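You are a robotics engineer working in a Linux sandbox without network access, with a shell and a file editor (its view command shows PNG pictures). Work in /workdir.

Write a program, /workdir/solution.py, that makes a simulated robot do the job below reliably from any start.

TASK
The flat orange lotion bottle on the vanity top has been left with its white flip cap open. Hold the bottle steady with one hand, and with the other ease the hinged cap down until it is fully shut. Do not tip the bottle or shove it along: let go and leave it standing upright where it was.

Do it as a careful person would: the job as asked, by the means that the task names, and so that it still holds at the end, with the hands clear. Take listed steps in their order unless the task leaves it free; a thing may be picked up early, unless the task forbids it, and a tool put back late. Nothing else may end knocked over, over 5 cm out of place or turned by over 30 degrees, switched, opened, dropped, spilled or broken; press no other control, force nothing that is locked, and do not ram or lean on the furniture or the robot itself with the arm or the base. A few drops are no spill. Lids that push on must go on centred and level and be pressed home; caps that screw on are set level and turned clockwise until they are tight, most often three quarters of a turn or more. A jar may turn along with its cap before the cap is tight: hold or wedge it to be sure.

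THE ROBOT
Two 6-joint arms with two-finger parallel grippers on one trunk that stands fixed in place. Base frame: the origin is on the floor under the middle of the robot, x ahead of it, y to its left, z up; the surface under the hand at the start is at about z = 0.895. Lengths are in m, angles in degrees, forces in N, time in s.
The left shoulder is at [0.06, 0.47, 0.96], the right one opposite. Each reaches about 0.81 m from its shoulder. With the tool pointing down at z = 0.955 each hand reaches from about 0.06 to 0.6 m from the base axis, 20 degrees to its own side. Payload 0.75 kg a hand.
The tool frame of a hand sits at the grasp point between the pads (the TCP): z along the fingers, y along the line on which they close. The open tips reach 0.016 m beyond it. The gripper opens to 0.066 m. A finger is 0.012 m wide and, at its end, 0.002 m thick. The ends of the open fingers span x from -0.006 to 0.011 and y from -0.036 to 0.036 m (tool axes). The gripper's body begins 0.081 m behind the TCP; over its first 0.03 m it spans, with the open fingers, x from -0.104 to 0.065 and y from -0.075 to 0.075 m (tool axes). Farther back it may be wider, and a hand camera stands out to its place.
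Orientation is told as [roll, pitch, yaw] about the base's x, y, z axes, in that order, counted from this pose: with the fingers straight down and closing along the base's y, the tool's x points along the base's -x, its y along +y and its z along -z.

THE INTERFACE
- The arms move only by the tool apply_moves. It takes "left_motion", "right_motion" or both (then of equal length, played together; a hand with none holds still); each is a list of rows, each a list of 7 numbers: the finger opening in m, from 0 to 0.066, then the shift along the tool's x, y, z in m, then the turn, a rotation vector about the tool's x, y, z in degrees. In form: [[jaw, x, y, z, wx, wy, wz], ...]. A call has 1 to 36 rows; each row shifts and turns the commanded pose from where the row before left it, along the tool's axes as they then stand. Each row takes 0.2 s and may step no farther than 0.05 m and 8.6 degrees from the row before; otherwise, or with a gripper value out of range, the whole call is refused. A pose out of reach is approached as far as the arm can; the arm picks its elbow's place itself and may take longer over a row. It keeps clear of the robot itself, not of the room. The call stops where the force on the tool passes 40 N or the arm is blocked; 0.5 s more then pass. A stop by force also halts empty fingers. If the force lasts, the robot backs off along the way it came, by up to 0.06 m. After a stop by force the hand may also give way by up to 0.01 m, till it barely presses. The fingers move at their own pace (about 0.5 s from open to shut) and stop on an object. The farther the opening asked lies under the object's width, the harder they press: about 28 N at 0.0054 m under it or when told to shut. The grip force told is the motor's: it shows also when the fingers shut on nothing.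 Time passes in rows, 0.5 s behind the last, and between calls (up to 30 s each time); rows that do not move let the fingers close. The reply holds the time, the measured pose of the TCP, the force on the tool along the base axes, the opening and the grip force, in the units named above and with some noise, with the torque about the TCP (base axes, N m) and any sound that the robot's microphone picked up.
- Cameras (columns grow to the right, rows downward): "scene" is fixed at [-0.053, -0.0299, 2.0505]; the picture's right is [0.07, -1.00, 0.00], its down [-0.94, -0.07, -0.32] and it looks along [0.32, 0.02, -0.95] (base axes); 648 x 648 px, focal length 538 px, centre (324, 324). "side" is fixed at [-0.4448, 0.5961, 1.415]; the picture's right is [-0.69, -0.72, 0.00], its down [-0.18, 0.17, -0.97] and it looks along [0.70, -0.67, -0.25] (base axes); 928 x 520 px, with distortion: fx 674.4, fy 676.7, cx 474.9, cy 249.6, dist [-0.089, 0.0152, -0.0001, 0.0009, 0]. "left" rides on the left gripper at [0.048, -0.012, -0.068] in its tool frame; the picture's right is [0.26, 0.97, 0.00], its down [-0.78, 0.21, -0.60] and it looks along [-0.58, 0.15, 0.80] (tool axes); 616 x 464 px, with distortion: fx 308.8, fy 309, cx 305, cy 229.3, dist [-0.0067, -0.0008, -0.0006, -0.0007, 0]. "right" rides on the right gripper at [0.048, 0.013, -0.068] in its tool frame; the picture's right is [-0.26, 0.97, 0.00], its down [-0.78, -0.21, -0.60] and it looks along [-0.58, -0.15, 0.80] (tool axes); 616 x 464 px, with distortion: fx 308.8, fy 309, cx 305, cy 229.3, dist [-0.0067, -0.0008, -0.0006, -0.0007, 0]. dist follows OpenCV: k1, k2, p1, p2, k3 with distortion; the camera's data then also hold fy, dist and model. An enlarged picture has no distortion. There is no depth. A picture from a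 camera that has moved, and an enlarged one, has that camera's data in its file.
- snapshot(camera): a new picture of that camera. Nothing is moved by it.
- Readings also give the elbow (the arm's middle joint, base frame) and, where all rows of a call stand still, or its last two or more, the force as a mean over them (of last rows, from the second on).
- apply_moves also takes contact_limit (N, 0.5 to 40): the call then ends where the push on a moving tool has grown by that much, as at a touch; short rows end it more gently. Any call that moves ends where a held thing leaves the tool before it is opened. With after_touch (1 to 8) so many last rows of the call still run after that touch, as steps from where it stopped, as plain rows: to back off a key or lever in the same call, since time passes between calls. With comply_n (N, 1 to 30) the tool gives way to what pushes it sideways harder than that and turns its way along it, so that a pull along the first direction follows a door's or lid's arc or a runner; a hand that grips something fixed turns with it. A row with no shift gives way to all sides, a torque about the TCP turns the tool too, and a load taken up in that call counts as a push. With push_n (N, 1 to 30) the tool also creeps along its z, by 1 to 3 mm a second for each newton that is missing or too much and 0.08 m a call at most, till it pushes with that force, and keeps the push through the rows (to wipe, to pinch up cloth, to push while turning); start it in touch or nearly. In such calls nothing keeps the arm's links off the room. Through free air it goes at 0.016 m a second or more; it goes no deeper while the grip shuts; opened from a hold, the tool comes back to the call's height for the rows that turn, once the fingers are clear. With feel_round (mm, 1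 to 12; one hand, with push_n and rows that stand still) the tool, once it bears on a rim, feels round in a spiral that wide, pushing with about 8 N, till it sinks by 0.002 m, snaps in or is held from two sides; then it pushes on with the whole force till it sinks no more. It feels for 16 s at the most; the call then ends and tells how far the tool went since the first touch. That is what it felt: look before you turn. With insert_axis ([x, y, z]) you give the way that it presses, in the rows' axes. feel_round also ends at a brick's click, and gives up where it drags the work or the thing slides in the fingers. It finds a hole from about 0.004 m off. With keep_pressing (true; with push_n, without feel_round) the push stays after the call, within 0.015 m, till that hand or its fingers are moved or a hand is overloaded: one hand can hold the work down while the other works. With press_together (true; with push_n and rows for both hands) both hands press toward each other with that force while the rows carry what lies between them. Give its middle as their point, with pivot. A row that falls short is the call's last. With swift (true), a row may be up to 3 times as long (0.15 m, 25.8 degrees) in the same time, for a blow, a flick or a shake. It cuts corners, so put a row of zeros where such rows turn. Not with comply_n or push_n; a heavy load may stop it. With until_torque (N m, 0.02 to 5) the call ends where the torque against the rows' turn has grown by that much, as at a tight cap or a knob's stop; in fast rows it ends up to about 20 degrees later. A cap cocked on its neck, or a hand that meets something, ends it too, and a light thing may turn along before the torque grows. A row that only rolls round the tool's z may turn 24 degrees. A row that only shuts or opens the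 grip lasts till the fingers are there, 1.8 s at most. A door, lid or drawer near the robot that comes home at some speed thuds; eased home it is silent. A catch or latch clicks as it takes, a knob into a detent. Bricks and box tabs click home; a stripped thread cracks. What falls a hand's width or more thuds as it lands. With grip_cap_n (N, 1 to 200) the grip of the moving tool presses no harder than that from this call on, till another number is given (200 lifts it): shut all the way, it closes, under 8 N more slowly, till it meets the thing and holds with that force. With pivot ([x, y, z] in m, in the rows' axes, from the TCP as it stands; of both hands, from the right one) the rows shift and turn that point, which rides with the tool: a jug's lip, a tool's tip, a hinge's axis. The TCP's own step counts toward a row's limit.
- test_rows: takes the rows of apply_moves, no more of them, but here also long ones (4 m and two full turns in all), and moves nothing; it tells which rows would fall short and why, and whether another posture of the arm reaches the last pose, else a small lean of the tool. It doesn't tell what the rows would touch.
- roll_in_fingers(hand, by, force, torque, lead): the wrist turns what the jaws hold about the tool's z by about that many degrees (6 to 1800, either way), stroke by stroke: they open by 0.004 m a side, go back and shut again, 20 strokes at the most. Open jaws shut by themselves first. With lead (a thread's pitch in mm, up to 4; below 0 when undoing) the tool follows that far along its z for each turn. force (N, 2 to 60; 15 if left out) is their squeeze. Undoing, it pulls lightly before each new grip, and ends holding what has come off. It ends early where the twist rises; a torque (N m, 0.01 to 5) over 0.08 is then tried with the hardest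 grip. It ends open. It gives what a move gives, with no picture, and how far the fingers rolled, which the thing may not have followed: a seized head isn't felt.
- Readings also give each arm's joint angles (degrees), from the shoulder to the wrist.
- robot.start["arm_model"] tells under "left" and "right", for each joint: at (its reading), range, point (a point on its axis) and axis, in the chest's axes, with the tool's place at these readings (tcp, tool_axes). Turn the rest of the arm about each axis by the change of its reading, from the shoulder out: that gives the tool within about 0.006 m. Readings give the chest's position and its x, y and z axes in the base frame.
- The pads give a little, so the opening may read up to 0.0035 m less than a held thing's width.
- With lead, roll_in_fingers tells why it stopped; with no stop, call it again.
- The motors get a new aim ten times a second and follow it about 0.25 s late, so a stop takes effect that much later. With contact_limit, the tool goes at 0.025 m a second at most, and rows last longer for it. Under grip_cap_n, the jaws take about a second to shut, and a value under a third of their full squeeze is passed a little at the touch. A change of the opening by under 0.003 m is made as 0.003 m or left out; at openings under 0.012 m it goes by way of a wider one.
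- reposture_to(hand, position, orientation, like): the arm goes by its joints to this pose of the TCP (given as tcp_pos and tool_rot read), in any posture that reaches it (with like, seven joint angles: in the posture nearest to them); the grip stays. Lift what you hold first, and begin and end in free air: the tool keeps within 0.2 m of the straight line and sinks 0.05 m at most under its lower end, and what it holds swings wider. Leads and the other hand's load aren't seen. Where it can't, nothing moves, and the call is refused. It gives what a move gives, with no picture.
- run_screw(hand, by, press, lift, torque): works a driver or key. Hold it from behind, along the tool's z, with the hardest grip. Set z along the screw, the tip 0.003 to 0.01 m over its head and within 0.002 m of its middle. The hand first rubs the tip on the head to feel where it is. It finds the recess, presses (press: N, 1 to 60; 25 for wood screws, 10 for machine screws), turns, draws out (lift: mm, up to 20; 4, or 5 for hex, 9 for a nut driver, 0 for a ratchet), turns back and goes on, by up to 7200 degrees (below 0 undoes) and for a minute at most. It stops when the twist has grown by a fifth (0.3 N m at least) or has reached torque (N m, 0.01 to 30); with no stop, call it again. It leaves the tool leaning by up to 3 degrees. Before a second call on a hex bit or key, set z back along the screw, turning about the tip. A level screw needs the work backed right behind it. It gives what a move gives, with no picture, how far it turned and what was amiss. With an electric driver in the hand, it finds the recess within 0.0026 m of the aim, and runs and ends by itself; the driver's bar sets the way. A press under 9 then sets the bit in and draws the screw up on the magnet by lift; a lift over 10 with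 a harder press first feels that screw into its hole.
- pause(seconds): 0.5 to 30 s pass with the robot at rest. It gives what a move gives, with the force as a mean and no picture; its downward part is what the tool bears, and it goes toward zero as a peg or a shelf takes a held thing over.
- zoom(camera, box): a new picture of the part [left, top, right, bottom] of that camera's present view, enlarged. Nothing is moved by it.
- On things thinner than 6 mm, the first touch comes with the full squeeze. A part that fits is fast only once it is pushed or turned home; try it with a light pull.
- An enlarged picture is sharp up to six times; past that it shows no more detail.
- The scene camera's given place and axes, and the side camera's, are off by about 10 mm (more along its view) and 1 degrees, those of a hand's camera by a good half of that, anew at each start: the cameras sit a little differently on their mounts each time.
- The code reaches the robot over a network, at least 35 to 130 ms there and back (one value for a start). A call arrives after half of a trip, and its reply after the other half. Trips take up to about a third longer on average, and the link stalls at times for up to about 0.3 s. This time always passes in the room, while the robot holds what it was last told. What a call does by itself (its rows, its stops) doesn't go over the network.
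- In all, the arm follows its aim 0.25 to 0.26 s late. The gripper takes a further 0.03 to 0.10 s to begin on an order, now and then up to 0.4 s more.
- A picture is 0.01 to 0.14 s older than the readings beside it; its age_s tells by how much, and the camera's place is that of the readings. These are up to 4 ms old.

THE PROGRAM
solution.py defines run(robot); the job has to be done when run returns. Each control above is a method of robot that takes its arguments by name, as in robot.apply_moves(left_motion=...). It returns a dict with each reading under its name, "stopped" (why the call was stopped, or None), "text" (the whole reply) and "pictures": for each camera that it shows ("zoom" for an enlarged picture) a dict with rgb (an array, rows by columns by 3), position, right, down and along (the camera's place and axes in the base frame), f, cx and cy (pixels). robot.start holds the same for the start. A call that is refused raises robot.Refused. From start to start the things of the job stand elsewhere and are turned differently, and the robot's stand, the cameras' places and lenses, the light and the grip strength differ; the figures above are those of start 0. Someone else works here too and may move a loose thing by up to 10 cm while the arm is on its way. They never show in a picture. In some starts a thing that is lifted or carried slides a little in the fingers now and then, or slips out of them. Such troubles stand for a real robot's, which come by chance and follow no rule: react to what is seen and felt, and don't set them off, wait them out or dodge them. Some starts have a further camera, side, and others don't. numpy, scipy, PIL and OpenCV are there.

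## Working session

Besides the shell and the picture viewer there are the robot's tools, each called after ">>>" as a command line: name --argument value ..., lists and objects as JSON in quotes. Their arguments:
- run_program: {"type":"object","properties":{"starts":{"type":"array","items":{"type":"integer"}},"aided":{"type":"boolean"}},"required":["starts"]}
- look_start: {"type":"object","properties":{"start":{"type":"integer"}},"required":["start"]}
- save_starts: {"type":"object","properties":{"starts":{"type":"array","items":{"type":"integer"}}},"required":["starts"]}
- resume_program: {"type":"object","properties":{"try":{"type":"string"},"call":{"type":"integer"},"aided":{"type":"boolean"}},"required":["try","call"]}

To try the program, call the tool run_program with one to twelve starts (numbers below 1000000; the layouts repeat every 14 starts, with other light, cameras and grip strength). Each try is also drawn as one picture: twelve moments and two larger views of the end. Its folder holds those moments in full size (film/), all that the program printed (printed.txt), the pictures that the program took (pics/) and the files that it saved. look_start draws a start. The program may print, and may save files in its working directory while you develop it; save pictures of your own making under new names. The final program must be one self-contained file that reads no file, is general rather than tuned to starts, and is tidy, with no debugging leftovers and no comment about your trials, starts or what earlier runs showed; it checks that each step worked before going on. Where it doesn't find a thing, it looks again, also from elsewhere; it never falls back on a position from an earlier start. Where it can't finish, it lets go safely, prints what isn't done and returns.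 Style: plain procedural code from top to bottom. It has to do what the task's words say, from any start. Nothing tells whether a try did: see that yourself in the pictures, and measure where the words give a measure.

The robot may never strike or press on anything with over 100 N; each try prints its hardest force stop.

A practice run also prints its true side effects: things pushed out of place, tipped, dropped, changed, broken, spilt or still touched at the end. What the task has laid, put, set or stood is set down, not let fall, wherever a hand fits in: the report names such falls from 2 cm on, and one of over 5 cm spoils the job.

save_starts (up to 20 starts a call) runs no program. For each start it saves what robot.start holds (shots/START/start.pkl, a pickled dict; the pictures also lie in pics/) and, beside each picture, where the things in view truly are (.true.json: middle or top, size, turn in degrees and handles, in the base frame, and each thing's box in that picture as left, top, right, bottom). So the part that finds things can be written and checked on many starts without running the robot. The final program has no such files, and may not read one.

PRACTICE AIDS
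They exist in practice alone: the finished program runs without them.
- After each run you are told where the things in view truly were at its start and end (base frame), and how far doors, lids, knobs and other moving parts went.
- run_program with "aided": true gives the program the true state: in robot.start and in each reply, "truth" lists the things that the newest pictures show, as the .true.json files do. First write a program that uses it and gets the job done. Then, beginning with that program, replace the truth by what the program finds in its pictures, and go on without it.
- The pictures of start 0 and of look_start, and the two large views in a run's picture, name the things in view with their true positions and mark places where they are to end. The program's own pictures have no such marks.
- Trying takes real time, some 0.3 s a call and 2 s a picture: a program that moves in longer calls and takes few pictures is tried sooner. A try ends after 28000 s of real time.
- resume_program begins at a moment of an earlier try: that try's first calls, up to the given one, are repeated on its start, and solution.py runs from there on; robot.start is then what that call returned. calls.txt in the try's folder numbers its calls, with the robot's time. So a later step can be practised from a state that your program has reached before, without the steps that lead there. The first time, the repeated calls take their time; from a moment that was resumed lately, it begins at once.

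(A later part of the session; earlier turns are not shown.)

```bash
cd /workdir && cat dev/p0_head.py dev/dbg.py dev/p1_see.py
```

```text
"""Shut the flip cap of the orange lotion bottle: one hand holds the bottle, the other presses the lid home.

A model of the bottle is fitted to the pictures. The fixed cameras give its rough place. Each hand is then
steered by its own camera, relative to the bottle as that hand sees it, which cancels the arm's errors.

The bottle's frame has its origin under the foot, x along the flat faces, y toward the hinge and z up.
A "place" is the pair (origin, axes) of that frame in base coordinates.
"""
from itertools import product

import cv2
import numpy as np
from scipy.ndimage import map_coordinates
from scipy.spatial.transform import Rotation

UP = np.array([0.0, 0.0, 1.0])
COUNTER_Z = 0.895


class Unfinished(Exception):
    """A step that could not be done."""


# ---------------------------------------------------------------- geometry

def turn(rotvec):
    return Rotation.from_rotvec(rotvec).as_matrix()


def turn_between(a, b):
    """Rotation vector, in degrees and outer axes, that takes the axes a to the axes b."""
    return Rotation.from_matrix(b @ a.T).as_rotvec(degrees=True)


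def heading(degrees):
    return np.array([np.cos(np.radians(degrees)), np.sin(np.radians(degrees)), 0.0])


def bearing(v):
    return np.degrees(np.arctan2(v[1], v[0]))


def unit(v):
    return v / (np.linalg.norm(v, axis=-1, keepdims=True) + 1e-12)


def pointing(azimuth, dip):
    """Tool axes for fingers that point along the azimuth, dipped below level, with the camera underneath."""
    z = np.cos(np.radians(dip)) * heading(azimuth) - np.sin(np.radians(dip)) * UP
    y = heading(azimuth + 90)
    return np.column_stack([np.cross(y, z), y, z])


def on_bottle(place, points):
    return place[0] + np.asarray(points) @ place[1].T


import pickle, time
LOG = []
CALLS = []
import sys
_OUT = sys.stdout if 'lib' in __name__ else open('dbg.txt', 'w')
def DBG(*a):
    print(*a, file=_OUT, flush=True)
def KEEP(*a):
    LOG.append(a)
def SAVE():
    pickle.dump(LOG, open('log.pkl', 'wb'))
    pickle.dump(CALLS, open('calls.pkl', 'wb'))
def TRUTH(r):
    T = {o['name']: o for o in r.get('truth', [])}
    b, c = T.get('after sun lotion'), T.get('after sun lotion cap')
    return (b and (b['centre'], b['yaw'], b['tilt']), c and c['now'])
class Spy:
    def __init__(self, robot):
        self._r = robot; self.start = robot.start; self.Refused = robot.Refused
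    def __getattr__(self, name):
        f = getattr(self._r, name)
        def call(**k):
            r = f(**k)
            CALLS.append((name, k, {a: b for a, b in r.items() if a != 'pictures'}))
            if r.get('heard') or r.get('stopped'):
                DBG('!!', len(CALLS), name, r.get('clock'), r.get('heard'), r.get('stopped'))
            return r
        return call
# ---------------------------------------------------------------- the bottle's shape

MIDDLE = np.array([0.0, 0.0, 0.13])
HINGE = np.array([0.0, 0.016, 0.183])
LEVELS = np.array([0.0, 0.082, 0.1493, 0.1538, 0.166])
WIDTHS = np.array([0.826, 1.0, 0.858, 0.808, 0.44])
AROUND = np.linspace(0, 2 * np.pi, 60, endpoint=False)
LABEL_TOP = 0.132


def body_point(angle, z, proud=0.0):
    scale = np.interp(z, LEVELS, WIDTHS)
    c, s = np.cos(angle), np.sin(angle)
    r = (np.abs(c) ** 3 + np.abs(s) ** 3) ** (-1 / 3)
    return np.stack(np.broadcast_arrays((0.0351 * scale + proud) * r * c, (0.0202 * scale + proud) * r * s, z), -1)


def disc(radius, y, heights):
    return np.vstack([np.column_stack([radius * np.cos(AROUND), y + radius * np.sin(AROUND), np.full(len(AROUND), z)])
                      for z in heights])


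def label(first, last, bottom):
    """The white part of a label: its facets, and points on its border with the border's direction and the normal."""
    angles = np.linspace(first, last, 25)
    low = bottom(body_point(angles, 0.056)[:, 0])
    grid = np.array([body_point(angles, z + 0 * low, 0.0009) for z in (low, LEVELS[1], LABEL_TOP)])
    facets = np.stack([grid[:-1, :-1], grid[:-1, 1:], grid[1:, 1:], grid[1:, :-1]], 2).reshape(-1, 4, 3)
    rising = np.linspace(low[0], LABEL_TOP, 25)
    points, along, normals = [], [], []
    for a, z in ((angles, low), (last + 0 * low, rising), (angles[::-1], LABEL_TOP + 0 * low), (first + 0 * low, rising[::-1])):
        side = body_point(a, z, 0.0009)
        normal = np.cross(body_point(a + 1e-3, z) - body_point(a, z), body_point(a, z + 1e-4) - body_point(a, z))
        points.append(side[1:-1])
        along.append(unit(side[2:] - side[:-2]))
        normals.append(unit(normal)[1:-1])
    return facets, np.vstack(points), np.vstack(along), np.vstack(normals)


BODY = body_point(AROUND[None], LEVELS[:, None]).reshape(-1, 3)
COLLAR = disc(0.0164, 0.0, (0.1644, 0.182))
LID_DISC = disc(0.0162, -0.016, (0.0015, 0.006))
LID_TAB = np.array([[x, y, z] for x in (-0.007, 0.007) for y in (-0.031, -0.038) for z in (0.003, 0.006)])
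BACK_LABEL = label(0.553, np.pi - 0.553, lambda x: 0.0237 + 0 * x)
FRONT_LABEL = label(np.pi + 0.485, 2 * np.pi - 0.485, lambda x: 0.0562 + 0.0037 * np.cos(130 * x))
LABEL_FACETS, LABEL_POINTS, LABEL_ALONG, LABEL_NORMALS = (np.concatenate(p) for p in zip(BACK_LABEL, FRONT_LABEL))


def lid_parts(opening):
    swing = turn([-np.radians(opening), 0, 0])
    return [HINGE + part @ swing.T for part in (LID_DISC, LID_TAB)]


# ---------------------------------------------------------------- pictures

def camera_axes(picture):
    return np.column_stack([picture["right"], picture["down"], picture["along"]])


def project(picture, points):
    d = (points - picture["position"]) @ camera_axes(picture)
    depth = np.maximum(d[..., 2], 0.005)
    x, y = d[..., 0] / depth, d[..., 1] / depth
    if "dist" in picture:
        k1, k2 = picture["dist"][:2]
        r2 = np.minimum(x * x + y * y, 2.0)
        x, y = x * (1 + r2 * (k1 + r2 * k2)), y * (1 + r2 * (k1 + r2 * k2))
    return np.stack([picture["cx"] + picture["f"] * x, picture["cy"] + picture.get("fy", picture["f"]) * y], -1)


def pixels_per_mm(picture, point):
    return 0.001 * picture["f"] / max(0.03, (point - picture["position"]) @ picture["along"])


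def sample(image, pixels):
    return map_coordinates(image, [pixels[..., 1] - 0.5, pixels[..., 0] - 0.5], order=1, cval=np.nan)


def orange_mask(picture):
    r, g, b = np.moveaxis(cv2.blur(picture["rgb"].astype(np.float32), (3, 3)), 2, 0)
    return ((b < 0.43 * r) & (r > 65) & (g > 0.27 * r) & (g < 0.74 * r) & (g > 1.1 * b)).astype(np.float32)


def outline(pixels, points, spacing):
    """Evenly spaced points on the outline of a convex part, their outward normals in the picture, and the polygon."""
    corners = cv2.convexHull(pixels.astype(np.float32), returnPoints=False)[:, 0]
    polygon, points = pixels[corners], points[corners]
    sides = np.roll(polygon, -1, 0) - polygon
    run = np.r_[0, np.cumsum(np.linalg.norm(sides, axis=1))]
    at = np.arange(spacing / 2, run[-1], spacing)
    k = np.searchsorted(run, at) - 1
    share = ((at - run[k]) / (run[k + 1] - run[k]))[:, None]
    return points[k] + share * (np.roll(points, -1, 0) - points)[k], unit(sides[k])[:, ::-1] * [1, -1], polygon


def depth_in(polygon, pixels):
    """How far pixels lie inside a convex polygon (below 0: outside)."""
    outward = unit(np.roll(polygon, -1, 0) - polygon)[:, ::-1] * [1, -1]
    return ((polygon[None] - pixels[:, None]) * outward).sum(2).min(1)


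def find_edges(image, pixels, normals, reach, least):
    """The steepest fall of the image along each normal within reach, and whether there is a clear one."""
    offsets = np.arange(-reach - 1.5, reach + 1.51, 0.5)
    profile = sample(image, pixels[:, None] + offsets[None, :, None] * normals[:, None])
    fall, offsets = np.nan_to_num(profile[:, :-6] - profile[:, 6:]), offsets[3:-3]
    weight = np.clip(fall - 0.5 * fall.max(1, keepdims=True), 0, None)
    weight *= np.abs(offsets - offsets[fall.argmax(1)][:, None]) < 3.5
    found = pixels + ((weight * offsets).sum(1) / (weight.sum(1) + 1e-9))[:, None] * normals
    return found, fall.max(1) > least


def robust_step(misfit, x, sigma, scale):
    """Gauss-Newton steps on misfit(x), with outliers beyond scale played down and x held toward 0 by sigma."""
    for _ in range(4):
        e = misfit(x)
        jacobian = np.column_stack([(misfit(x + 1e-5 * d) - e) / 1e-5 for d in np.eye(len(x))])
        weighted = jacobian.T / (scale ** 2 + e ** 2)
        x = x - np.linalg.solve(weighted @ jacobian + np.diag(sigma ** -2), weighted @ e + x / sigma ** 2)
    return x


# ---------------------------------------------------------------- fitting the bottle

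def orange_template(picture, place, opening, shrink):
    """The bottle's orange parts as the camera would show them, shrunk, and the template's corner in that picture."""
    def pixels(points):
        return project(picture, on_bottle(place, points)) * shrink
    size = np.array(picture["rgb"].shape[1::-1]) * shrink
    body = pixels(BODY)
    corner = np.floor(np.clip(body.min(0) - 2, -0.3 * size, size))
    end = np.ceil(np.clip(body.max(0) + 2, corner + 2, 1.3 * size))
    template = np.zeros((end - corner)[::-1].astype(int), np.float32)

    def fixed_point(p):
        return np.round((p - corner - 0.5) * 16).astype(np.int32)
    cv2.fillConvexPoly(template, cv2.convexHull(fixed_point(body)), 1.0, shift=4)
    facets = pixels(LABEL_FACETS)
    a, b = facets[:, 2] - facets[:, 0], facets[:, 3] - facets[:, 1]
    white = list(fixed_point(facets[a[:, 0] * b[:, 1] < a[:, 1] * b[:, 0]]))
    if (picture["position"] - place[0]) @ place[1][:, 2] > LEVELS[-1]:
        white += [cv2.convexHull(fixed_point(pixels(part))) for part in [COLLAR] + lid_parts(opening)]
    for polygon in white:
        cv2.fillConvexPoly(template, polygon, 0.0, shift=4)
    return template, corner.astype(int)


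def best_match(picture, places, opening, reach, level):
    """Slide each of the places by up to reach (m) across the view; return the one that covers the orange best.

    With level, the bottle keeps its height. The second result is the share of overlap, 0 to 1.
    """
    middle = on_bottle(places[0], MIDDLE)
    per_mm = pixels_per_mm(picture, middle)
    shrink = min(2.0, 1.0 / per_mm)
    orange = cv2.resize(orange_mask(picture), None, fx=shrink, fy=shrink, interpolation=cv2.INTER_AREA)
    slide = max(1, int(1000 * reach * per_mm * shrink))
    pad = slide + max(orange.shape) // 3 + 4
    orange, seen = np.pad(orange, pad), np.pad(np.ones_like(orange), pad)
    best = (places[0], 0.0)
    for place in places:
        template, corner = orange_template(picture, place, opening, shrink)
        left, top = corner + pad - slide
        window = np.s_[top:top + template.shape[0] + 2 * slide, left:left + template.shape[1] + 2 * slide]
        surround = cv2.dilate(template, np.ones((7, 7), np.uint8))
        both = cv2.matchTemplate(orange[window], template, cv2.TM_CCORR)
        either = (cv2.matchTemplate(seen[window], template, cv2.TM_CCORR) - both
                  + cv2.matchTemplate(orange[window], surround, cv2.TM_CCORR))
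        _, overlap, _, at = cv2.minMaxLoc(both / np.maximum(either, 0.5 * template.sum() + 1))
        if overlap > best[1]:
            middle = on_bottle(place, MIDDLE)
            shift = camera_axes(picture)[:, :2] @ (np.array(at) - slide) / (1000 * shrink * pixels_per_mm(picture, middle))
            if level:
                ray = middle + shift - picture["position"]
                shift = shift - ray * shift[2] / min(ray[2], -0.1)
            best = ((place[0] + shift, place[1]), overlap)
    return best


def orange_borders(picture, place, opening):
    """Model points where the camera should see the orange end, with normals that point away from the orange."""
    def pixels(points):
        return project(picture, on_bottle(place, points))
    mm = pixels_per_mm(picture, on_bottle(place, MIDDLE))
    eye = (picture["position"] - place[0]) @ place[1]
    rim, rim_normals, body = outline(pixels(BODY), BODY, 2.5 * mm)
    neck, neck_normals, collar = outline(pixels(COLLAR), COLLAR, 2.0 * mm)
    lid = np.vstack(lid_parts(opening))
    lid = outline(pixels(lid), lid, mm)[2]
    from_above = eye[2] > LEVELS[-1]

    def uncovered(points):
        return ~(from_above & (np.maximum(depth_in(collar, pixels(points)), depth_in(lid, pixels(points))) > -mm))
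    labelled = (np.abs(rim[:, 1]) > 0.14 * np.abs(rim[:, 0])) & (rim[:, 2] > 0.015) & (rim[:, 2] < LABEL_TOP + 0.002)
    on_rim = ~labelled & (rim[:, 2] < 0.162) & uncovered(rim)
    on_neck = from_above & (depth_in(body, pixels(neck)) > 2 * mm) & (depth_in(lid, pixels(neck)) < -mm)
    facing = (LABEL_NORMALS * unit(eye - LABEL_POINTS)).sum(1)
    on_label = uncovered(LABEL_POINTS) & np.where(LABEL_POINTS[:, 2] > LABEL_TOP - 1e-4, facing > 0.02,
                                                  (facing > 0.2) & (depth_in(body, pixels(LABEL_POINTS)) > 2 * mm))
    label_normals = unit(pixels(LABEL_POINTS + 1e-4 * LABEL_ALONG) - pixels(LABEL_POINTS))[:, ::-1] * [1, -1]
    points = np.vstack([rim[on_rim], neck[on_neck], LABEL_POINTS[on_label]])
    normals = np.vstack([rim_normals[on_rim], -neck_normals[on_neck], label_normals[on_label]])
    size = np.array(picture["rgb"].shape[1::-1])
    shown = ((pixels(points) > 5) & (pixels(points) < size - 5)).all(1)
    for polygon in picture.get("fingers", ()):
        shown &= depth_in(polygon, pixels(points)) < -6
    return points[shown], normals[shown]


def refine(picture, place, opening, sigma, reaches=(8, 5, 3, 2, 1.5, 1.5)):
    """Fit the place to the borders of the orange. Returns it with the share of the borders that agree.

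    sigma tells how far the place may be off: three shifts in m and three turns in radians.
    """
    rgb = picture["rgb"].astype(np.float32)
    orangeness = rgb[..., 0] - 1.3 * rgb[..., 2]
    middle = on_bottle(place, MIDDLE)
    mm = pixels_per_mm(picture, middle)

    def moved(x):
        axes = turn(x[3:]) @ place[1]
        return middle + x[:3] - axes @ MIDDLE, axes
    x = np.zeros(6)
    for reach in reaches:
        points, normals = orange_borders(picture, moved(x), opening)
        if len(points) < 15:
            return place, 0.0
        found, clear = find_edges(orangeness, project(picture, on_bottle(moved(x), points)), normals, max(3, reach * mm), 20)

        def misfit(x):
            return ((project(picture, on_bottle(moved(x), points)) - found) * normals).sum(1)[clear] / mm
        x = robust_step(misfit, x, np.array(sigma), 0.3 * reach)
    return moved(x), float((np.abs(misfit(x)) < max(0.6, 1 / mm)).sum() / len(points))


def lid_evidence(picture, place, openings):
    """For each opening of the lid, how well edges in the picture follow its outline, 0 to 1."""
    def pixels(points):
        return project(picture, on_bottle(place, points))
    mm = pixels_per_mm(picture, on_bottle(place, HINGE))
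    smooth = cv2.GaussianBlur(np.log(picture["rgb"].astype(np.float32) + 30), (0, 0), max(0.8, 0.2 * mm))
    slopes = [[cv2.Sobel(smooth[..., c], cv2.CV_32F, 1 - k, k) * mm / 8 for k in (0, 1)] for c in (0, 2)]
    collar = outline(pixels(COLLAR), COLLAR, mm)[2]
    evidence = []
    for opening in openings:
        parts = [outline(pixels(part), part, mm) for part in lid_parts(opening)]
        scores = []
        for (points, normals, _), other in zip(parts, parts[::-1]):
            at = pixels(points)
            free = (depth_in(other[2], at) < 0) & (depth_in(collar, at) < -0.8 * mm)
            at, normals = at[free], normals[free]
            along = normals[:, ::-1] * [1, -1]
            across = np.linspace(-0.6, 0.6, 5)[:, None, None, None] * normals
            grid = at + mm * (across + np.linspace(-1, 1, 5)[:, None, None] * along)
            strength = 0
            for gx, gy in slopes:
                g = np.nan_to_num(np.stack([sample(gx, grid), sample(gy, grid)], -1))
                clean = np.abs((g * normals).sum(-1).mean(1)) - 1.5 * np.abs((g * along).sum(-1)).mean(1)
                strength = np.maximum(strength, clean.max(0))
            scores.append(strength / (strength + 0.05))
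        evidence.append(np.concatenate(scores + [[0.0]]).mean())
    return np.array(evidence)
```

```bash
cd /workdir && cat dev/p2_find.py dev/p3_move.py
```

```text
# ---------------------------------------------------------------- finding the bottle

OPENINGS = np.arange(25, 126, 5)


def upright(foot, yaw):
    return np.array([foot[0], foot[1], COUNTER_Z]), turn(np.radians(yaw) * UP)


def at_height(picture, ray, z):
    return picture["position"] + ray * (z - picture["position"][2]) / min(ray[2], -1e-3)


def candidates(picture):
    """Rough places of the orange things in the picture that could be the bottle, likeliest first."""
    orange = orange_mask(picture)
    count, blobs, _, centres = cv2.connectedComponentsWithStats(cv2.dilate(orange, np.ones((9, 9))).astype(np.uint8))
    areas = np.bincount(blobs.ravel(), orange.ravel(), count)
    found = []
    for k in 1 + np.argsort(-areas[1:])[:12]:
        ray = camera_axes(picture) @ np.r_[(centres[k] - [picture["cx"], picture["cy"]]) / picture["f"], 1]
        spot = at_height(picture, ray, COUNTER_Z + 0.11)
        if 0.05 < spot[0] < 0.85 and abs(spot[1]) < 0.5 and areas[k] > 120 * pixels_per_mm(picture, spot) ** 2:
            for reach in (0.08, 0.02):
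                place, overlap = best_match(picture, [upright(spot, yaw) for yaw in range(0, 360, 15)], 60, reach, True)
                spot = place[0]
            if overlap > 0.25 and spot[0] < 0.75:
                found.append((overlap, place))
    return [place for _, place in sorted(found, key=lambda item: -item[0])]


def identify(picture, place):
    """Fit the bottle either way round near the place. Returns (place, opening of the lid), or None if it isn't there."""
    fits = []
    for side in (0, 180):
        fit = place
        for spread, reach in ((range(-90, 90, 10), 0.03), (range(-9, 10, 3), 0.01)):
            yaw = bearing(fit[1][:, 0])
            fit, _ = best_match(picture, [upright(fit[0], yaw + side + d) for d in spread], 60, reach, True)
            side = 0
        fit, _ = refine(picture, fit, 60, [0.02, 0.02, 0.02, 0.02, 0.02, 0.2], (5, 3, 2))
        lid = lid_evidence(picture, fit, OPENINGS)
        opening = OPENINGS[lid.argmax()]
        fit, agreed = refine(picture, fit, opening, [0.02, 0.02, 0.02, 0.02, 0.02, 0.2], (2, 1.5))
        overlap = best_match(picture, [fit], opening, 0.001, True)[1]
        fits.append((agreed + overlap + lid.max(), agreed, overlap, fit, opening))
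    DBG("identify", [np.round([*f[:3], f[4], bearing(f[3][1][:, 0])], 2).tolist() for f in fits])
    _, agreed, overlap, fit, opening = max(fits, key=lambda item: item[0])
    if agreed < 0.6 or overlap < 0.45:
        return None
    middle = on_bottle(fit, MIDDLE)
    return upright(at_height(picture, unit(middle - picture["position"]), COUNTER_Z + MIDDLE[2]), bearing(fit[1][:, 0])), opening


def box_round(picture, points):
    """A square part of the picture round the points, enlarged no more than stays sharp."""
    height, width = picture["rgb"].shape[:2]
    pixels = project(picture, points)
    half = np.clip(0.6 * np.ptp(pixels, axis=0).max(), height / 12, height / 2)
    centre = np.clip((pixels.min(0) + pixels.max(0)) / 2, half, [width - half, height - half])
    return [int(v) for v in np.r_[centre - half, centre + half]]


def search_with(robot, camera):
    """Look for the bottle with one camera. Returns (place, opening of the lid), or None."""
    picture = robot.snapshot(camera=camera)["pictures"][camera]
    for place in candidates(picture)[:3]:
        box = box_round(picture, on_bottle(place, np.vstack([BODY, disc(0.035, 0.0, (0.2, 0.22))])))
        found = identify(robot.zoom(camera=camera, box=box)["pictures"]["zoom"], place)
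        if found:
            return found
    return None


# ---------------------------------------------------------------- the hands' cameras

OPEN = 0.066
TIP = np.array([0.0085, 0.0, 0.0158])


def nominal_mount(name):
    s = 1 if name == "left" else -1
    axes = np.array([[0.256 * s, 0.9667, 0.0], [-0.7757, 0.2055 * s, -0.5968], [-0.5769, 0.1527 * s, 0.8024]]).T
    return np.array([0.0475, -0.0125 * s, -0.068]), Rotation.from_matrix(axes).as_matrix()


def finger_edges(jaw, side, length):
    """The three straight edges that bound a finger's end as its camera sees it, in tool axes."""
    y = jaw / 2
    inner, tip, outer = np.array([-0.00125, y, 0.01576]), np.array([0.00854, y, 0.01576]), np.array([0.00854, y + 0.00224, 0.01576])
    edges = [(inner + length * np.array([-0.348, 0.0933, -1]), inner), (inner, tip), (outer, outer + length * np.array([0.207, 0.42, -1]))]
    return np.array(edges) * [1, side, 1]


def with_pose(picture, position, axes):
    return dict(picture, position=position, right=axes[:, 0], down=axes[:, 1], along=axes[:, 2])


def calibrate(name, picture, jaw):
    """Where the camera truly sits on the hand, from the outline of the open fingers; None if that isn't clear."""
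    position, axes = nominal_mount(name)
    points, along = [], []
    for side in (-1, 1):
        for a, b in finger_edges(jaw, side, 0.028):
            points += [a + t * (b - a) for t in np.linspace(0.12, 0.88, 12)]
            along += [side * unit(b - a)] * 12
    points, along = np.array(points), np.array(along)

    def pixels(x, p=points):
        return project(with_pose(picture, position + x[:3], turn(x[3:]) @ axes), p)

    def normals(x):
        return unit(pixels(x, points + 1e-4 * along) - pixels(x))[:, ::-1] * [1, -1]
    light = picture["rgb"].astype(np.float32).max(2)
    dark = cv2.GaussianBlur(np.clip((95 - light) / 45, 0, 1), (0, 0), 2)
    across, deep = np.arange(-0.0135, 0.014, 0.0015), np.arange(-0.024, 0.025, 0.003)
    shifts = np.stack(np.meshgrid(across, across, deep), -1).reshape(-1, 3) @ axes.T
    x = np.zeros(6)
    tried, out = pixels(x, points - shifts[:, None]), 4 * normals(x)
    x[:3] = shifts[np.nan_to_num(sample(dark, tried - out) - sample(dark, tried + out)).sum(1).argmax()]
    for reach in (10, 6, 4, 3):
        out = normals(x)
        found, clear = find_edges(-light, pixels(x), out, reach, 12)

        def misfit(x):
            return ((pixels(x) - found) * out).sum(1)[clear]
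        x = robust_step(misfit, x, np.array([0.007] * 3 + [0.007] * 3), 0.15 * reach)
    agreed = (np.abs(misfit(x)) < 0.8).sum() / len(points)
    DBG("calibrate", name, round(agreed, 2), (x[:3] * 1000).round(1), np.degrees(x[3:]).round(1))
    return (position + x[:3], turn(x[3:]) @ axes) if agreed > 0.75 else None


def hand_view(hand, picture):
    """The picture with the camera put where it truly sits on the hand, and with the fingers' outlines."""
    position, axes = nominal_mount(hand["name"])
    hand["axes"] = Rotation.from_matrix(camera_axes(picture) @ axes.T).as_matrix()
    hand["tcp"] = picture["position"] - hand["axes"] @ position
    position, axes = hand["mount"] or (position, axes)
    view = with_pose(picture, hand["tcp"] + hand["axes"] @ position, hand["axes"] @ axes)
    corners = [hand["tcp"] + finger_edges(hand["jaw"], side, 0.055).reshape(-1, 3) @ hand["axes"].T for side in (-1, 1)]
    view["fingers"] = [cv2.convexHull(project(view, c).astype(np.float32))[:, 0] for c in corners]
    return view


def track(view, place, opening, rough):
    """The bottle's place in a hand's view, starting from where it is expected; None if it isn't there."""
    fit, agreed = (place, 0.0) if rough else refine(view, place, opening, [0.002] * 3 + [0.01] * 3, (4, 3, 2, 1.5, 1.5))
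    if agreed < 0.75:
        guess = place
        for reach, size in ((0.06, 1.0), (0.015, 0.5)):
            middle = on_bottle(guess, MIDDLE)
            sight = unit(middle - view["position"])
            tilts = [turn(sight * size * roll) @ guess[1] for roll in (0, -0.12, -0.06, 0.06, 0.12)]
            tries = [(middle + sight * size * d - axes @ MIDDLE, axes) for d in (0, -0.03, -0.015, 0.015, 0.03) for axes in tilts]
            guess, _ = best_match(view, tries, opening, reach, False)
        other, other_agreed = refine(view, guess, opening, [0.02] * 3 + [0.07] * 3)
        if other_agreed > max(0.65, agreed + 0.2):
            fit, agreed = other, other_agreed
    DBG("track", round(agreed, 2), ((on_bottle(fit, MIDDLE) - on_bottle(place, MIDDLE)) @ place[1] * 1000).round(1), (turn_between(place[1], fit[1]) @ place[1]).round(1))
    return fit if agreed > 0.45 else None


# ---------------------------------------------------------------- the arms

SHOULDERS = {"left": np.array([0.06, 0.47, 0.96]), "right": np.array([0.06, -0.47, 0.96])}
UPPER_ARM, FOREARM, WRIST_TO_TCP = 0.3059, 0.3, 0.2
TOOL_DOWN = np.diag([-1.0, 1.0, -1.0])
GRIP_POINT = np.array([0.0, 0.0, 0.112])
FAR_VIEW, NEAR_VIEW = 0.14, 0.07


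def posture(name, tcp, axes):
    """Joint angles for a pose of the tool, the wrist's distance from the shoulder, and the elbow's position."""
    wrist = tcp - WRIST_TO_TCP * axes[:, 2]
    out = wrist - SHOULDERS[name]
    reach, azimuth = np.linalg.norm(out), bearing(out)
    rise = np.arcsin(out[2] / reach) + np.arccos(np.clip((reach ** 2 + UPPER_ARM ** 2 - FOREARM ** 2) / (2 * reach * UPPER_ARM), -1, 1))
    elbow = SHOULDERS[name] + UPPER_ARM * (np.cos(rise) * heading(azimuth) + np.sin(rise) * UP)
    fore, across = unit(wrist - elbow), heading(azimuth + 90)
    m = np.array([fore, across, np.cross(fore, across)]) @ np.column_stack([axes[:, 2], axes[:, 1], -axes[:, 0]])
    roll, bend, twist = np.degrees([np.arctan2(m[1, 0], -m[2, 0]), np.arccos(np.clip(m[0, 0], -1, 1)), np.arctan2(m[0, 1], m[0, 2])])
    if abs(roll) > 140:
        roll, bend, twist = roll - 180 * np.sign(roll), -bend, twist - 180 * np.sign(twist)
    s = 1 if name == "right" else -1
    shoulder = 78.77 - np.degrees(rise)
    joints = [s * azimuth, shoulder, 0.0, 90 - np.degrees(np.arcsin(fore[2])) - shoulder, s * roll, bend, s * twist]
    return np.array(joints), reach, elbow


def strain(name, tcp, axes):
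    """A cost for poses near the end of the arm's reach or with the wrist nearly straight or bent far."""
    joints, reach, _ = posture(name, tcp, axes)
    bend = abs(joints[5])
    excess = [(reach - 0.52) / 0.03, (reach - 0.57) / 0.012, (0.3 - reach) / 0.02, (22 - bend) / 10, (bend - 95) / 8]
    return (np.maximum(0, excess) ** 2).sum()


def arm_balls(name, tcp, axes, jaw):
    """Balls (x, y, z, radius) that cover a hand and its forearm."""
    balls = [(0, y, -0.096, 0.028) for y in (-0.055, -0.02, 0.02, 0.055)]
    balls += [(0, 0, -0.135, 0.035), (0, 0, -0.18, 0.035), (-0.084, 0, -0.117, 0.031), (-0.045, 0, -0.125, 0.025), (0.048, 0, -0.078, 0.026)]
    balls += [(0, s * (jaw / 2 + y), z, r) for s in (-1, 1) for y, z, r in ((0.002, 0.008, 0.01), (0.008, -0.018, 0.016), (0.016, -0.052, 0.026))]
    balls = np.array(balls)
    forearm = np.linspace(tcp - WRIST_TO_TCP * axes[:, 2], posture(name, tcp, axes)[2], 7)
    return np.column_stack([np.vstack([tcp + balls[:, :3] @ axes.T, forearm]), np.r_[balls[:, 3], [0.04] * 7]])


def clearance(a, b):
    return (np.linalg.norm(a[:, None, :3] - b[None, :, :3], axis=2) - a[:, None, 3] - b[None, :, 3]).min()


def holds(place):
    """Ways to take the bottle by its flat faces: (cost, hand, tool axes)."""
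    yaw, grip = bearing(place[1][:, 0]), on_bottle(place, GRIP_POINT)
    ways = []
    for name, side, askew, dip in product(SHOULDERS, (0, 180), (0, -8, 8, -16, 16), (8, 14, 20, 26)):
        azimuth = (yaw + side + askew + 180) % 360 - 180
        axes = pointing(azimuth, dip)
        cost = strain(name, grip, axes) + 0.5 * strain(name, grip - 0.07 * axes[:, 2], axes)
        ways.append((cost + ((dip - 18) / 12) ** 2 + (max(0, abs(azimuth) - 85) / 15) ** 2 + (askew / 4) ** 2, name, axes))
    return sorted(ways, key=lambda way: way[0])[:16]


def viewpoint(axes, back):
    """Where the pressing hand stands, so far back from the bottle's foot, to have the top of the bottle in view."""
    return min(0.23, 0.13 - 0.155 * axes[2, 2]) * UP - back * unit(axes[:, 2] * [1, 1, 0])


def best_press(place, holder, holder_axes):
    """The easiest way for the other hand to reach the lid, clear of the holding arm: (cost, hand, tool axes)."""
    name, outward = ("right", 1) if holder == "left" else ("left", -1)
    top, back = on_bottle(place, [0, 0, 0.19]), place[1][:, 1]
    holding_arm = arm_balls(holder, on_bottle(place, GRIP_POINT), holder_axes, 0.04)
    ways = []
    for swing, dip in product(range(-30, 61, 10), (19, 25, 32, 40, 48)):
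        azimuth = bearing(top - SHOULDERS[name]) + outward * swing
        axes = pointing(azimuth, dip)
        tcp = top - axes @ TIP
        first, last = tcp + 0.05 * UP + 0.03 * back, tcp - 0.01 * back
        poses = ((place[0] + viewpoint(axes, NEAR_VIEW), OPEN), (first, 0.0), (last, 0.0))
        gap = min(clearance(holding_arm, arm_balls(name, pose, axes, jaw)) for pose, jaw in poses)
        cost = (strain(name, first, axes) + strain(name, last, axes)) / 2 + (swing / 30) ** 2 + ((dip - 42) / 20) ** 2
        ways.append((cost + 0.5 * max(0, heading(azimuth) @ back) ** 2 + (max(0, 0.035 - gap) / 0.012) ** 2, name, axes))
    return min(ways, key=lambda way: way[0])


def best_hold(place):
    """The hold that is easiest for both hands together: (cost, hand, tool axes)."""
    return min(holds(place), key=lambda way: way[0] + best_press(place, *way[1:])[0])


def note(hand, reply):
    """Keep the hand's readings from a reply."""
    name = hand["name"]
    hand["tcp"] = np.array(reply[name + "_tcp_pos"], float)
    hand["axes"] = Rotation.from_euler("xyz", reply[name + "_tool_rot"], degrees=True).as_matrix() @ TOOL_DOWN
    hand["jaw"] = max(0.0, reply[name + "_grip_width"])
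    hand["force"] = np.array(reply[name + "_wrist_force"], float)
    hand["clicked"] |= "click" in str(reply.get("heard"))
    return reply


def shift(robot, hand, steps, rotation=(0, 0, 0), speed=0.1, rest=0, **options):
    """Move the hand by each of the steps in turn, and by a rotation vector in degrees, all in base axes."""
    legs = [(np.asarray(step, float), max(1, int(np.ceil(np.linalg.norm(step) / (0.2 * speed))))) for step in steps]
    stretch = max(1, int(np.ceil(np.linalg.norm(rotation) / (4 * sum(n for _, n in legs)))))
    parts = [step / (n * stretch) for step, n in legs for _ in range(n * stretch)]
    spin, axes, rows = np.asarray(rotation, float) / len(parts), hand["axes"], []
    for part in parts:
        rows.append([hand["grip"], *(part @ axes), *(spin @ axes)])
        axes = turn(np.radians(spin)) @ axes
    rows = np.array(rows + [[hand["grip"], 0, 0, 0, 0, 0, 0]] * rest).tolist()
    for first in range(0, len(rows), 36):
        reply = note(hand, robot.apply_moves(**{hand["name"] + "_motion": rows[first:first + 36]}, **options))
        if reply["stopped"]:
            break
    return reply


def offset(hand, point, axes):
    """The shift and the turn that take the hand to a pose given in the bottle's frame."""
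    return on_bottle(hand["place"], point) - hand["tcp"], turn_between(hand["axes"], hand["place"][1] @ axes)


def go(robot, hand, point, axes, **options):
    step, rotation = offset(hand, point, axes)
    reply = shift(robot, hand, [step], rotation, **options)
    DBG("go", hand["name"], (step @ hand["place"][1] * 1000).round(1), "left", (offset(hand, point, axes)[0] @ hand["place"][1] * 1000).round(1), (offset(hand, point, axes)[1] @ hand["place"][1]).round(1), hand["force"], hand["jaw"])
    return reply


def swing_to(robot, hand, tcp, axes):
    """Take the arm through free air to a pose, in the posture that the plan reckons with, or else in a straight line."""
    orientation = Rotation.from_matrix(axes @ TOOL_DOWN).as_euler("xyz", degrees=True)
    try:
        note(hand, robot.reposture_to(hand=hand["name"], position=tcp.tolist(), orientation=orientation.tolist(),
                                      like=posture(hand["name"], tcp, axes)[0].tolist()))
    except robot.Refused as why:
        DBG("REFUSED", why)
        shift(robot, hand, [tcp - hand["tcp"]], turn_between(hand["axes"], axes))


def set_jaw(robot, hand, grip, **options):
    hand["grip"] = grip
    return shift(robot, hand, [np.zeros(3)], **options)


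def look(robot, hand, opening, rough=False):
    """Update the bottle's place as this hand sees it. False if the bottle isn't seen."""
    picture = robot.snapshot(camera=hand["name"])["pictures"][hand["name"]]
    if hand["mount"] is None:
        hand["mount"] = calibrate(hand["name"], picture, hand["jaw"])
    hand["view"] = hand_view(hand, picture)
    place = track(hand["view"], hand["place"], opening, rough)
    KEEP("look", hand["view"], place, opening)
    hand["place"] = place or hand["place"]
    return place is not None
```

```bash
cd /workdir && cat dev/p4_job.py
```

```text
# ---------------------------------------------------------------- the job

STANDOFF = 0.16
HOLD_FORCE = 12
MOST_PRESS = 36
OVER_LID = 0.243
LOOKOUTS = ((0.27, 0.24, 50), (0.36, 0.26, 25), (0.2, 0.24, 80))


def new_hand(robot, name):
    hand = {"name": name, "grip": OPEN, "place": None, "clicked": False}
    note(hand, robot.start)
    hand["home"] = hand["tcp"], hand["axes"]
    hand["mount"] = calibrate(name, robot.start["pictures"][name], hand["jaw"])
    return hand


def find_bottle(robot, hands):
    """The bottle's place and the opening of its lid, from the fixed cameras or else from the hands' cameras."""
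    for camera in ("scene", "side"):
        found = camera in robot.start["pictures"] and search_with(robot, camera)
        if found:
            return found
    for hand in hands:
        side = np.sign(SHOULDERS[hand["name"]][1])
        for x, y, inward in LOOKOUTS:
            swing_to(robot, hand, np.array([x, side * y, COUNTER_Z + 0.31]), pointing(-side * inward, 62))
            found = search_with(robot, "scene") or search_with(robot, hand["name"])
            if found:
                break
        swing_to(robot, hand, *hand["home"])
        if found:
            return found
    raise Unfinished("the bottle was not found")


def reach(robot, hand, point, axes, opening, tolerance):
    """Go and look in turns until the hand is at the pose. False if it is stopped or the bottle has moved away."""
    step, rotation = offset(hand, point, axes)
    for attempt in range(8):
        before = on_bottle(hand["place"], MIDDLE)
        if shift(robot, hand, [step], rotation, speed=0.06, rest=1)["stopped"] or not look(robot, hand, opening):
            return False
        if np.linalg.norm(on_bottle(hand["place"], MIDDLE) - before) > 0.025:
            return False
        step, rotation = offset(hand, point, axes)
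        miss = step @ hand["place"][1]
        DBG("reach", hand["name"], (miss * 1000).round(1), (rotation @ hand["place"][1]).round(1), hand["force"])
        too_far = np.abs(miss) > np.array(tolerance) * (1 + attempt / 4)
        if not too_far.any() and np.linalg.norm(rotation) < 4:
            return True
        step, rotation = hand["place"][1] @ (miss * too_far), rotation * (np.linalg.norm(rotation) > 2)
    return False


def grip_bottle(robot, hand, axes, opening):
    """From the standoff, bring the fingers round the bottle and close them gently. True if it is held."""
    if not look(robot, hand, opening, rough=True):
        return False
    stages = ((0.11, (0.02, 0.01, 0.02)), (0.07, (0.01, 0.004, 0.012)), (0.035, (0.01, 0.004, 0.012)), (0.003, (0.005, 0.001, 0.01)))
    for distance, tolerance in stages:
        if not reach(robot, hand, GRIP_POINT - distance * axes[:, 2], axes, opening, tolerance):
            return False
    set_jaw(robot, hand, 0.05)
    set_jaw(robot, hand, 0.0, grip_cap_n=HOLD_FORCE, rest=3)
    DBG("grip", hand["jaw"], hand["force"])
    return 0.033 < hand["jaw"] < 0.048


def draw_back(robot, hand):
    """Open the fingers and take them straight back to the standoff."""
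    set_jaw(robot, hand, OPEN, rest=2)
    start, way = hand["tcp"], -hand["axes"][:, 2]
    distance = STANDOFF - (start - on_bottle(hand["place"], GRIP_POINT)) @ way
    for share in (0.2, 0.4, 1.0):
        shift(robot, hand, [start + share * max(0.0, distance) * way - hand["tcp"]], speed=0.06)


def take_hold(robot, hands):
    """Find the bottle and hold it by its flat faces. Returns the holding hand and the opening of the lid."""
    for _ in range(5):
        place, opening = find_bottle(robot, hands.values())
        cost, name, axes = best_hold(place)
        DBG("hold", name, place[0].round(3), round(bearing(place[1][:, 0])), opening, round(cost, 1), round(bearing(axes[:, 2])), round(np.degrees(np.arcsin(-axes[2, 2]))))
        hand = hands[name]
        home, home_axes = hand["home"]
        standoff = on_bottle(place, GRIP_POINT) - STANDOFF * axes[:, 2]
        via = home + 0.75 * (standoff - home) + 0.08 * UP, turn(0.75 * np.radians(turn_between(home_axes, axes))) @ home_axes
        swing_to(robot, hand, *via)
        swing_to(robot, hand, standoff, axes)
        hand["place"] = place
        if grip_bottle(robot, hand, place[1].T @ axes, opening):
            return hand, opening
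        DBG("LOST")
        draw_back(robot, hand)
        hand["place"] = None
        swing_to(robot, hand, *via)
        swing_to(robot, hand, home, home_axes)
    raise Unfinished("the bottle could not be taken hold of")


def face_lid(robot, hand, holder, opening):
    """Bring the free hand to where it sees the held bottle. Returns its tool axes in the bottle's frame."""
    place = upright(on_bottle(holder["place"], GRIP_POINT), bearing(holder["place"][1][:, 0]))
    cost, _, axes = best_press(place, holder["name"], holder["axes"])
    DBG("presser", round(cost, 1), round(bearing(axes[:, 2])), round(np.degrees(np.arcsin(-axes[2, 2]))))
    for back, rise in ((0.0, 0.0), (0.03, -0.015), (0.03, 0.025)):
        swing_to(robot, hand, place[0] + viewpoint(axes, FAR_VIEW + back) + rise * UP, axes)
        hand["place"] = place
        if look(robot, hand, opening, rough=True):
            return place[1].T @ axes
    raise Unfinished("the free hand does not see the bottle, so the cap is still open")


def inspect_lid(robot, hand, axes, opening):
    """Measure the lid's opening from close by. Returns it with the tool axes, turned round if the hinge is opposite."""
    hand["grip"] = OPEN
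    if not any(reach(robot, hand, viewpoint(axes, back), axes, opening, (0.01, 0.01, 0.012)) for back in (NEAR_VIEW, FAR_VIEW)):
        raise Unfinished("the cap could not be seen to be shut")
    top = on_bottle(hand["place"], disc(0.025, 0.0, (0.14, 0.215)))
    r = robot.zoom(camera=hand["name"], box=box_round(hand["view"], top))
    view = hand_view(hand, r["pictures"]["zoom"])
    place, _ = refine(view, hand["place"], opening, [0.002] * 3 + [0.01] * 3, (2, 1.5))
    half_turn = turn(np.pi * UP)
    openings = np.r_[0:14:2, 15:126:5]
    evidence = lid_evidence(view, place, openings)
    opposite = lid_evidence(view, (place[0], place[1] @ half_turn), OPENINGS)
    KEEP("inspect", view, place, TRUTH(r))
    DBG("inspect", TRUTH(r), openings[evidence.argmax()], evidence.max().round(2), opposite.max().round(2))
    if opposite.max() > evidence.max() + 0.12:
        hand["place"] = place[0], place[1] @ half_turn
        return OPENINGS[opposite.argmax()], half_turn @ axes
    return openings[evidence.argmax()], axes


def on_lid(opening, radius, gap=0.0):
    """A point at the back of the lid, so far from the hinge and off its surface by the gap."""
    return HINGE + turn([-np.radians(opening), 0, 0]) @ [0, -radius, 0.006 + gap]


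def fingertips(hand):
    """Where the shut fingers end, in the bottle's frame."""
    return (hand["tcp"] + hand["axes"] @ TIP - hand["place"][0]) @ hand["place"][1]


def lead(robot, hand, axes, path, speed, tolerance):
    """Take the fingertips from point to point, going on only when they are near. False if they don't get there."""
    for point in np.array(path) - axes @ TIP:
        for _ in range(3):
            stopped = go(robot, hand, point, axes, speed=speed)["stopped"]
            miss = np.linalg.norm(offset(hand, point, axes)[0])
            if stopped or miss < tolerance:
                break
        if stopped or miss > 0.02:
            return False
    return True


def cross_over(robot, hand, axes, spot):
    """Take the fingertips up and then across, higher than the lid reaches, to above the spot."""
    return lead(robot, hand, axes, [np.r_[point[:2], OVER_LID] for point in (fingertips(hand), spot)], 0.05, 0.01)


def fold_lid(robot, hand, axes, opening):
    """Come down behind the lid with shut fingers and lead it along its arc as far as the catch."""
    behind, touch, count = on_lid(opening, 0.024, 0.018), on_lid(opening, 0.024), 2 + opening // 9
    down = np.linspace(np.r_[behind[:2], OVER_LID], behind, 6)[1:]
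    toward = np.linspace(behind, touch, 5)[1:-1]
    arc = [on_lid(*stage) for stage in zip(np.linspace(opening, 5, count), np.linspace(0.024, 0.026, count))]
    hand["grip"] = 0.0
    return cross_over(robot, hand, axes, behind) and lead(robot, hand, axes, [*down, *toward, *arc], 0.025, 0.006)


def press_lid(robot, hand):
    """Press straight down, a little harder with each step, until the catch clicks; then ease off again."""
    up = hand["place"][1][:, 2]
    spot, travel = hand["tcp"], np.zeros(3)
    for _ in range(40):
        sunk = (spot - hand["tcp"]) @ up
        if hand["clicked"] or hand["force"] @ up > MOST_PRESS or sunk > 0.02:
            break
        step = 0.6 * (spot - sunk * up - hand["tcp"]) - 0.003 * up
        travel += step
        if shift(robot, hand, [step], speed=0.015)["stopped"]:
            return
        DBG("press", ((hand["tcp"] - spot) @ hand["place"][1] * 1000).round(1), (travel @ hand["place"][1] * 1000).round(1), hand["force"])
    shift(robot, hand, [-travel], speed=0.03)


def shut_lid(robot, hand, holder, opening):
    """Fold the lid down and press it home, until it has clicked and is seen to be shut."""
    axes = face_lid(robot, hand, holder, opening)
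    opening, axes = inspect_lid(robot, hand, axes, opening)
    for _ in range(4):
        hand["clicked"] = False
        if fold_lid(robot, hand, axes, opening):
            press_lid(robot, hand)
        cross_over(robot, hand, axes, viewpoint(axes, NEAR_VIEW) + axes @ TIP)
        opening, axes = inspect_lid(robot, hand, axes, 0 if hand["clicked"] else opening)
        if opening <= (12 if hand["clicked"] else 2):
            return
    raise Unfinished("the cap is not fully shut")


def clear_away(robot, hands, holder):
    """Take the pressing hand away from the cap, then let go of the bottle and draw back."""
    for hand in hands.values():
        if hand is not holder and hand["place"] is not None:
            axes = hand["place"][1].T @ hand["axes"]
            if np.linalg.norm(fingertips(hand)[:2]) < 0.04:
                cross_over(robot, hand, axes, viewpoint(axes, NEAR_VIEW))
            go(robot, hand, viewpoint(axes, STANDOFF), axes, speed=0.08)
    if holder:
        draw_back(robot, holder)


def job(robot):
    hands = {name: new_hand(robot, name) for name in SHOULDERS}
    holder = None
    try:
        holder, opening = take_hold(robot, hands)
        stood = holder["place"]
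        shut_lid(robot, hands["left" if holder["name"] == "right" else "right"], holder, opening)
    except (Unfinished, robot.Refused) as trouble:
        print("Not done:", trouble)
        clear_away(robot, hands, holder)
        return
    clear_away(robot, hands, holder)
    seen = look(robot, holder, 0)
    DBG("final", ((on_bottle(holder["place"], MIDDLE) - on_bottle(stood, MIDDLE)) * 1000).round(1), turn_between(stood[1], holder["place"][1]).round(1))
    if seen and np.linalg.norm(on_bottle(holder["place"], MIDDLE) - on_bottle(stood, MIDDLE)) < 0.025:
        print("Done: the cap is shut and the bottle stands where it was.")
    else:
        print("Not done: the cap is shut, but the bottle is not seen standing where it was.")


def run(robot):
    try:
        job(Spy(robot))
    finally:
        SAVE()
```

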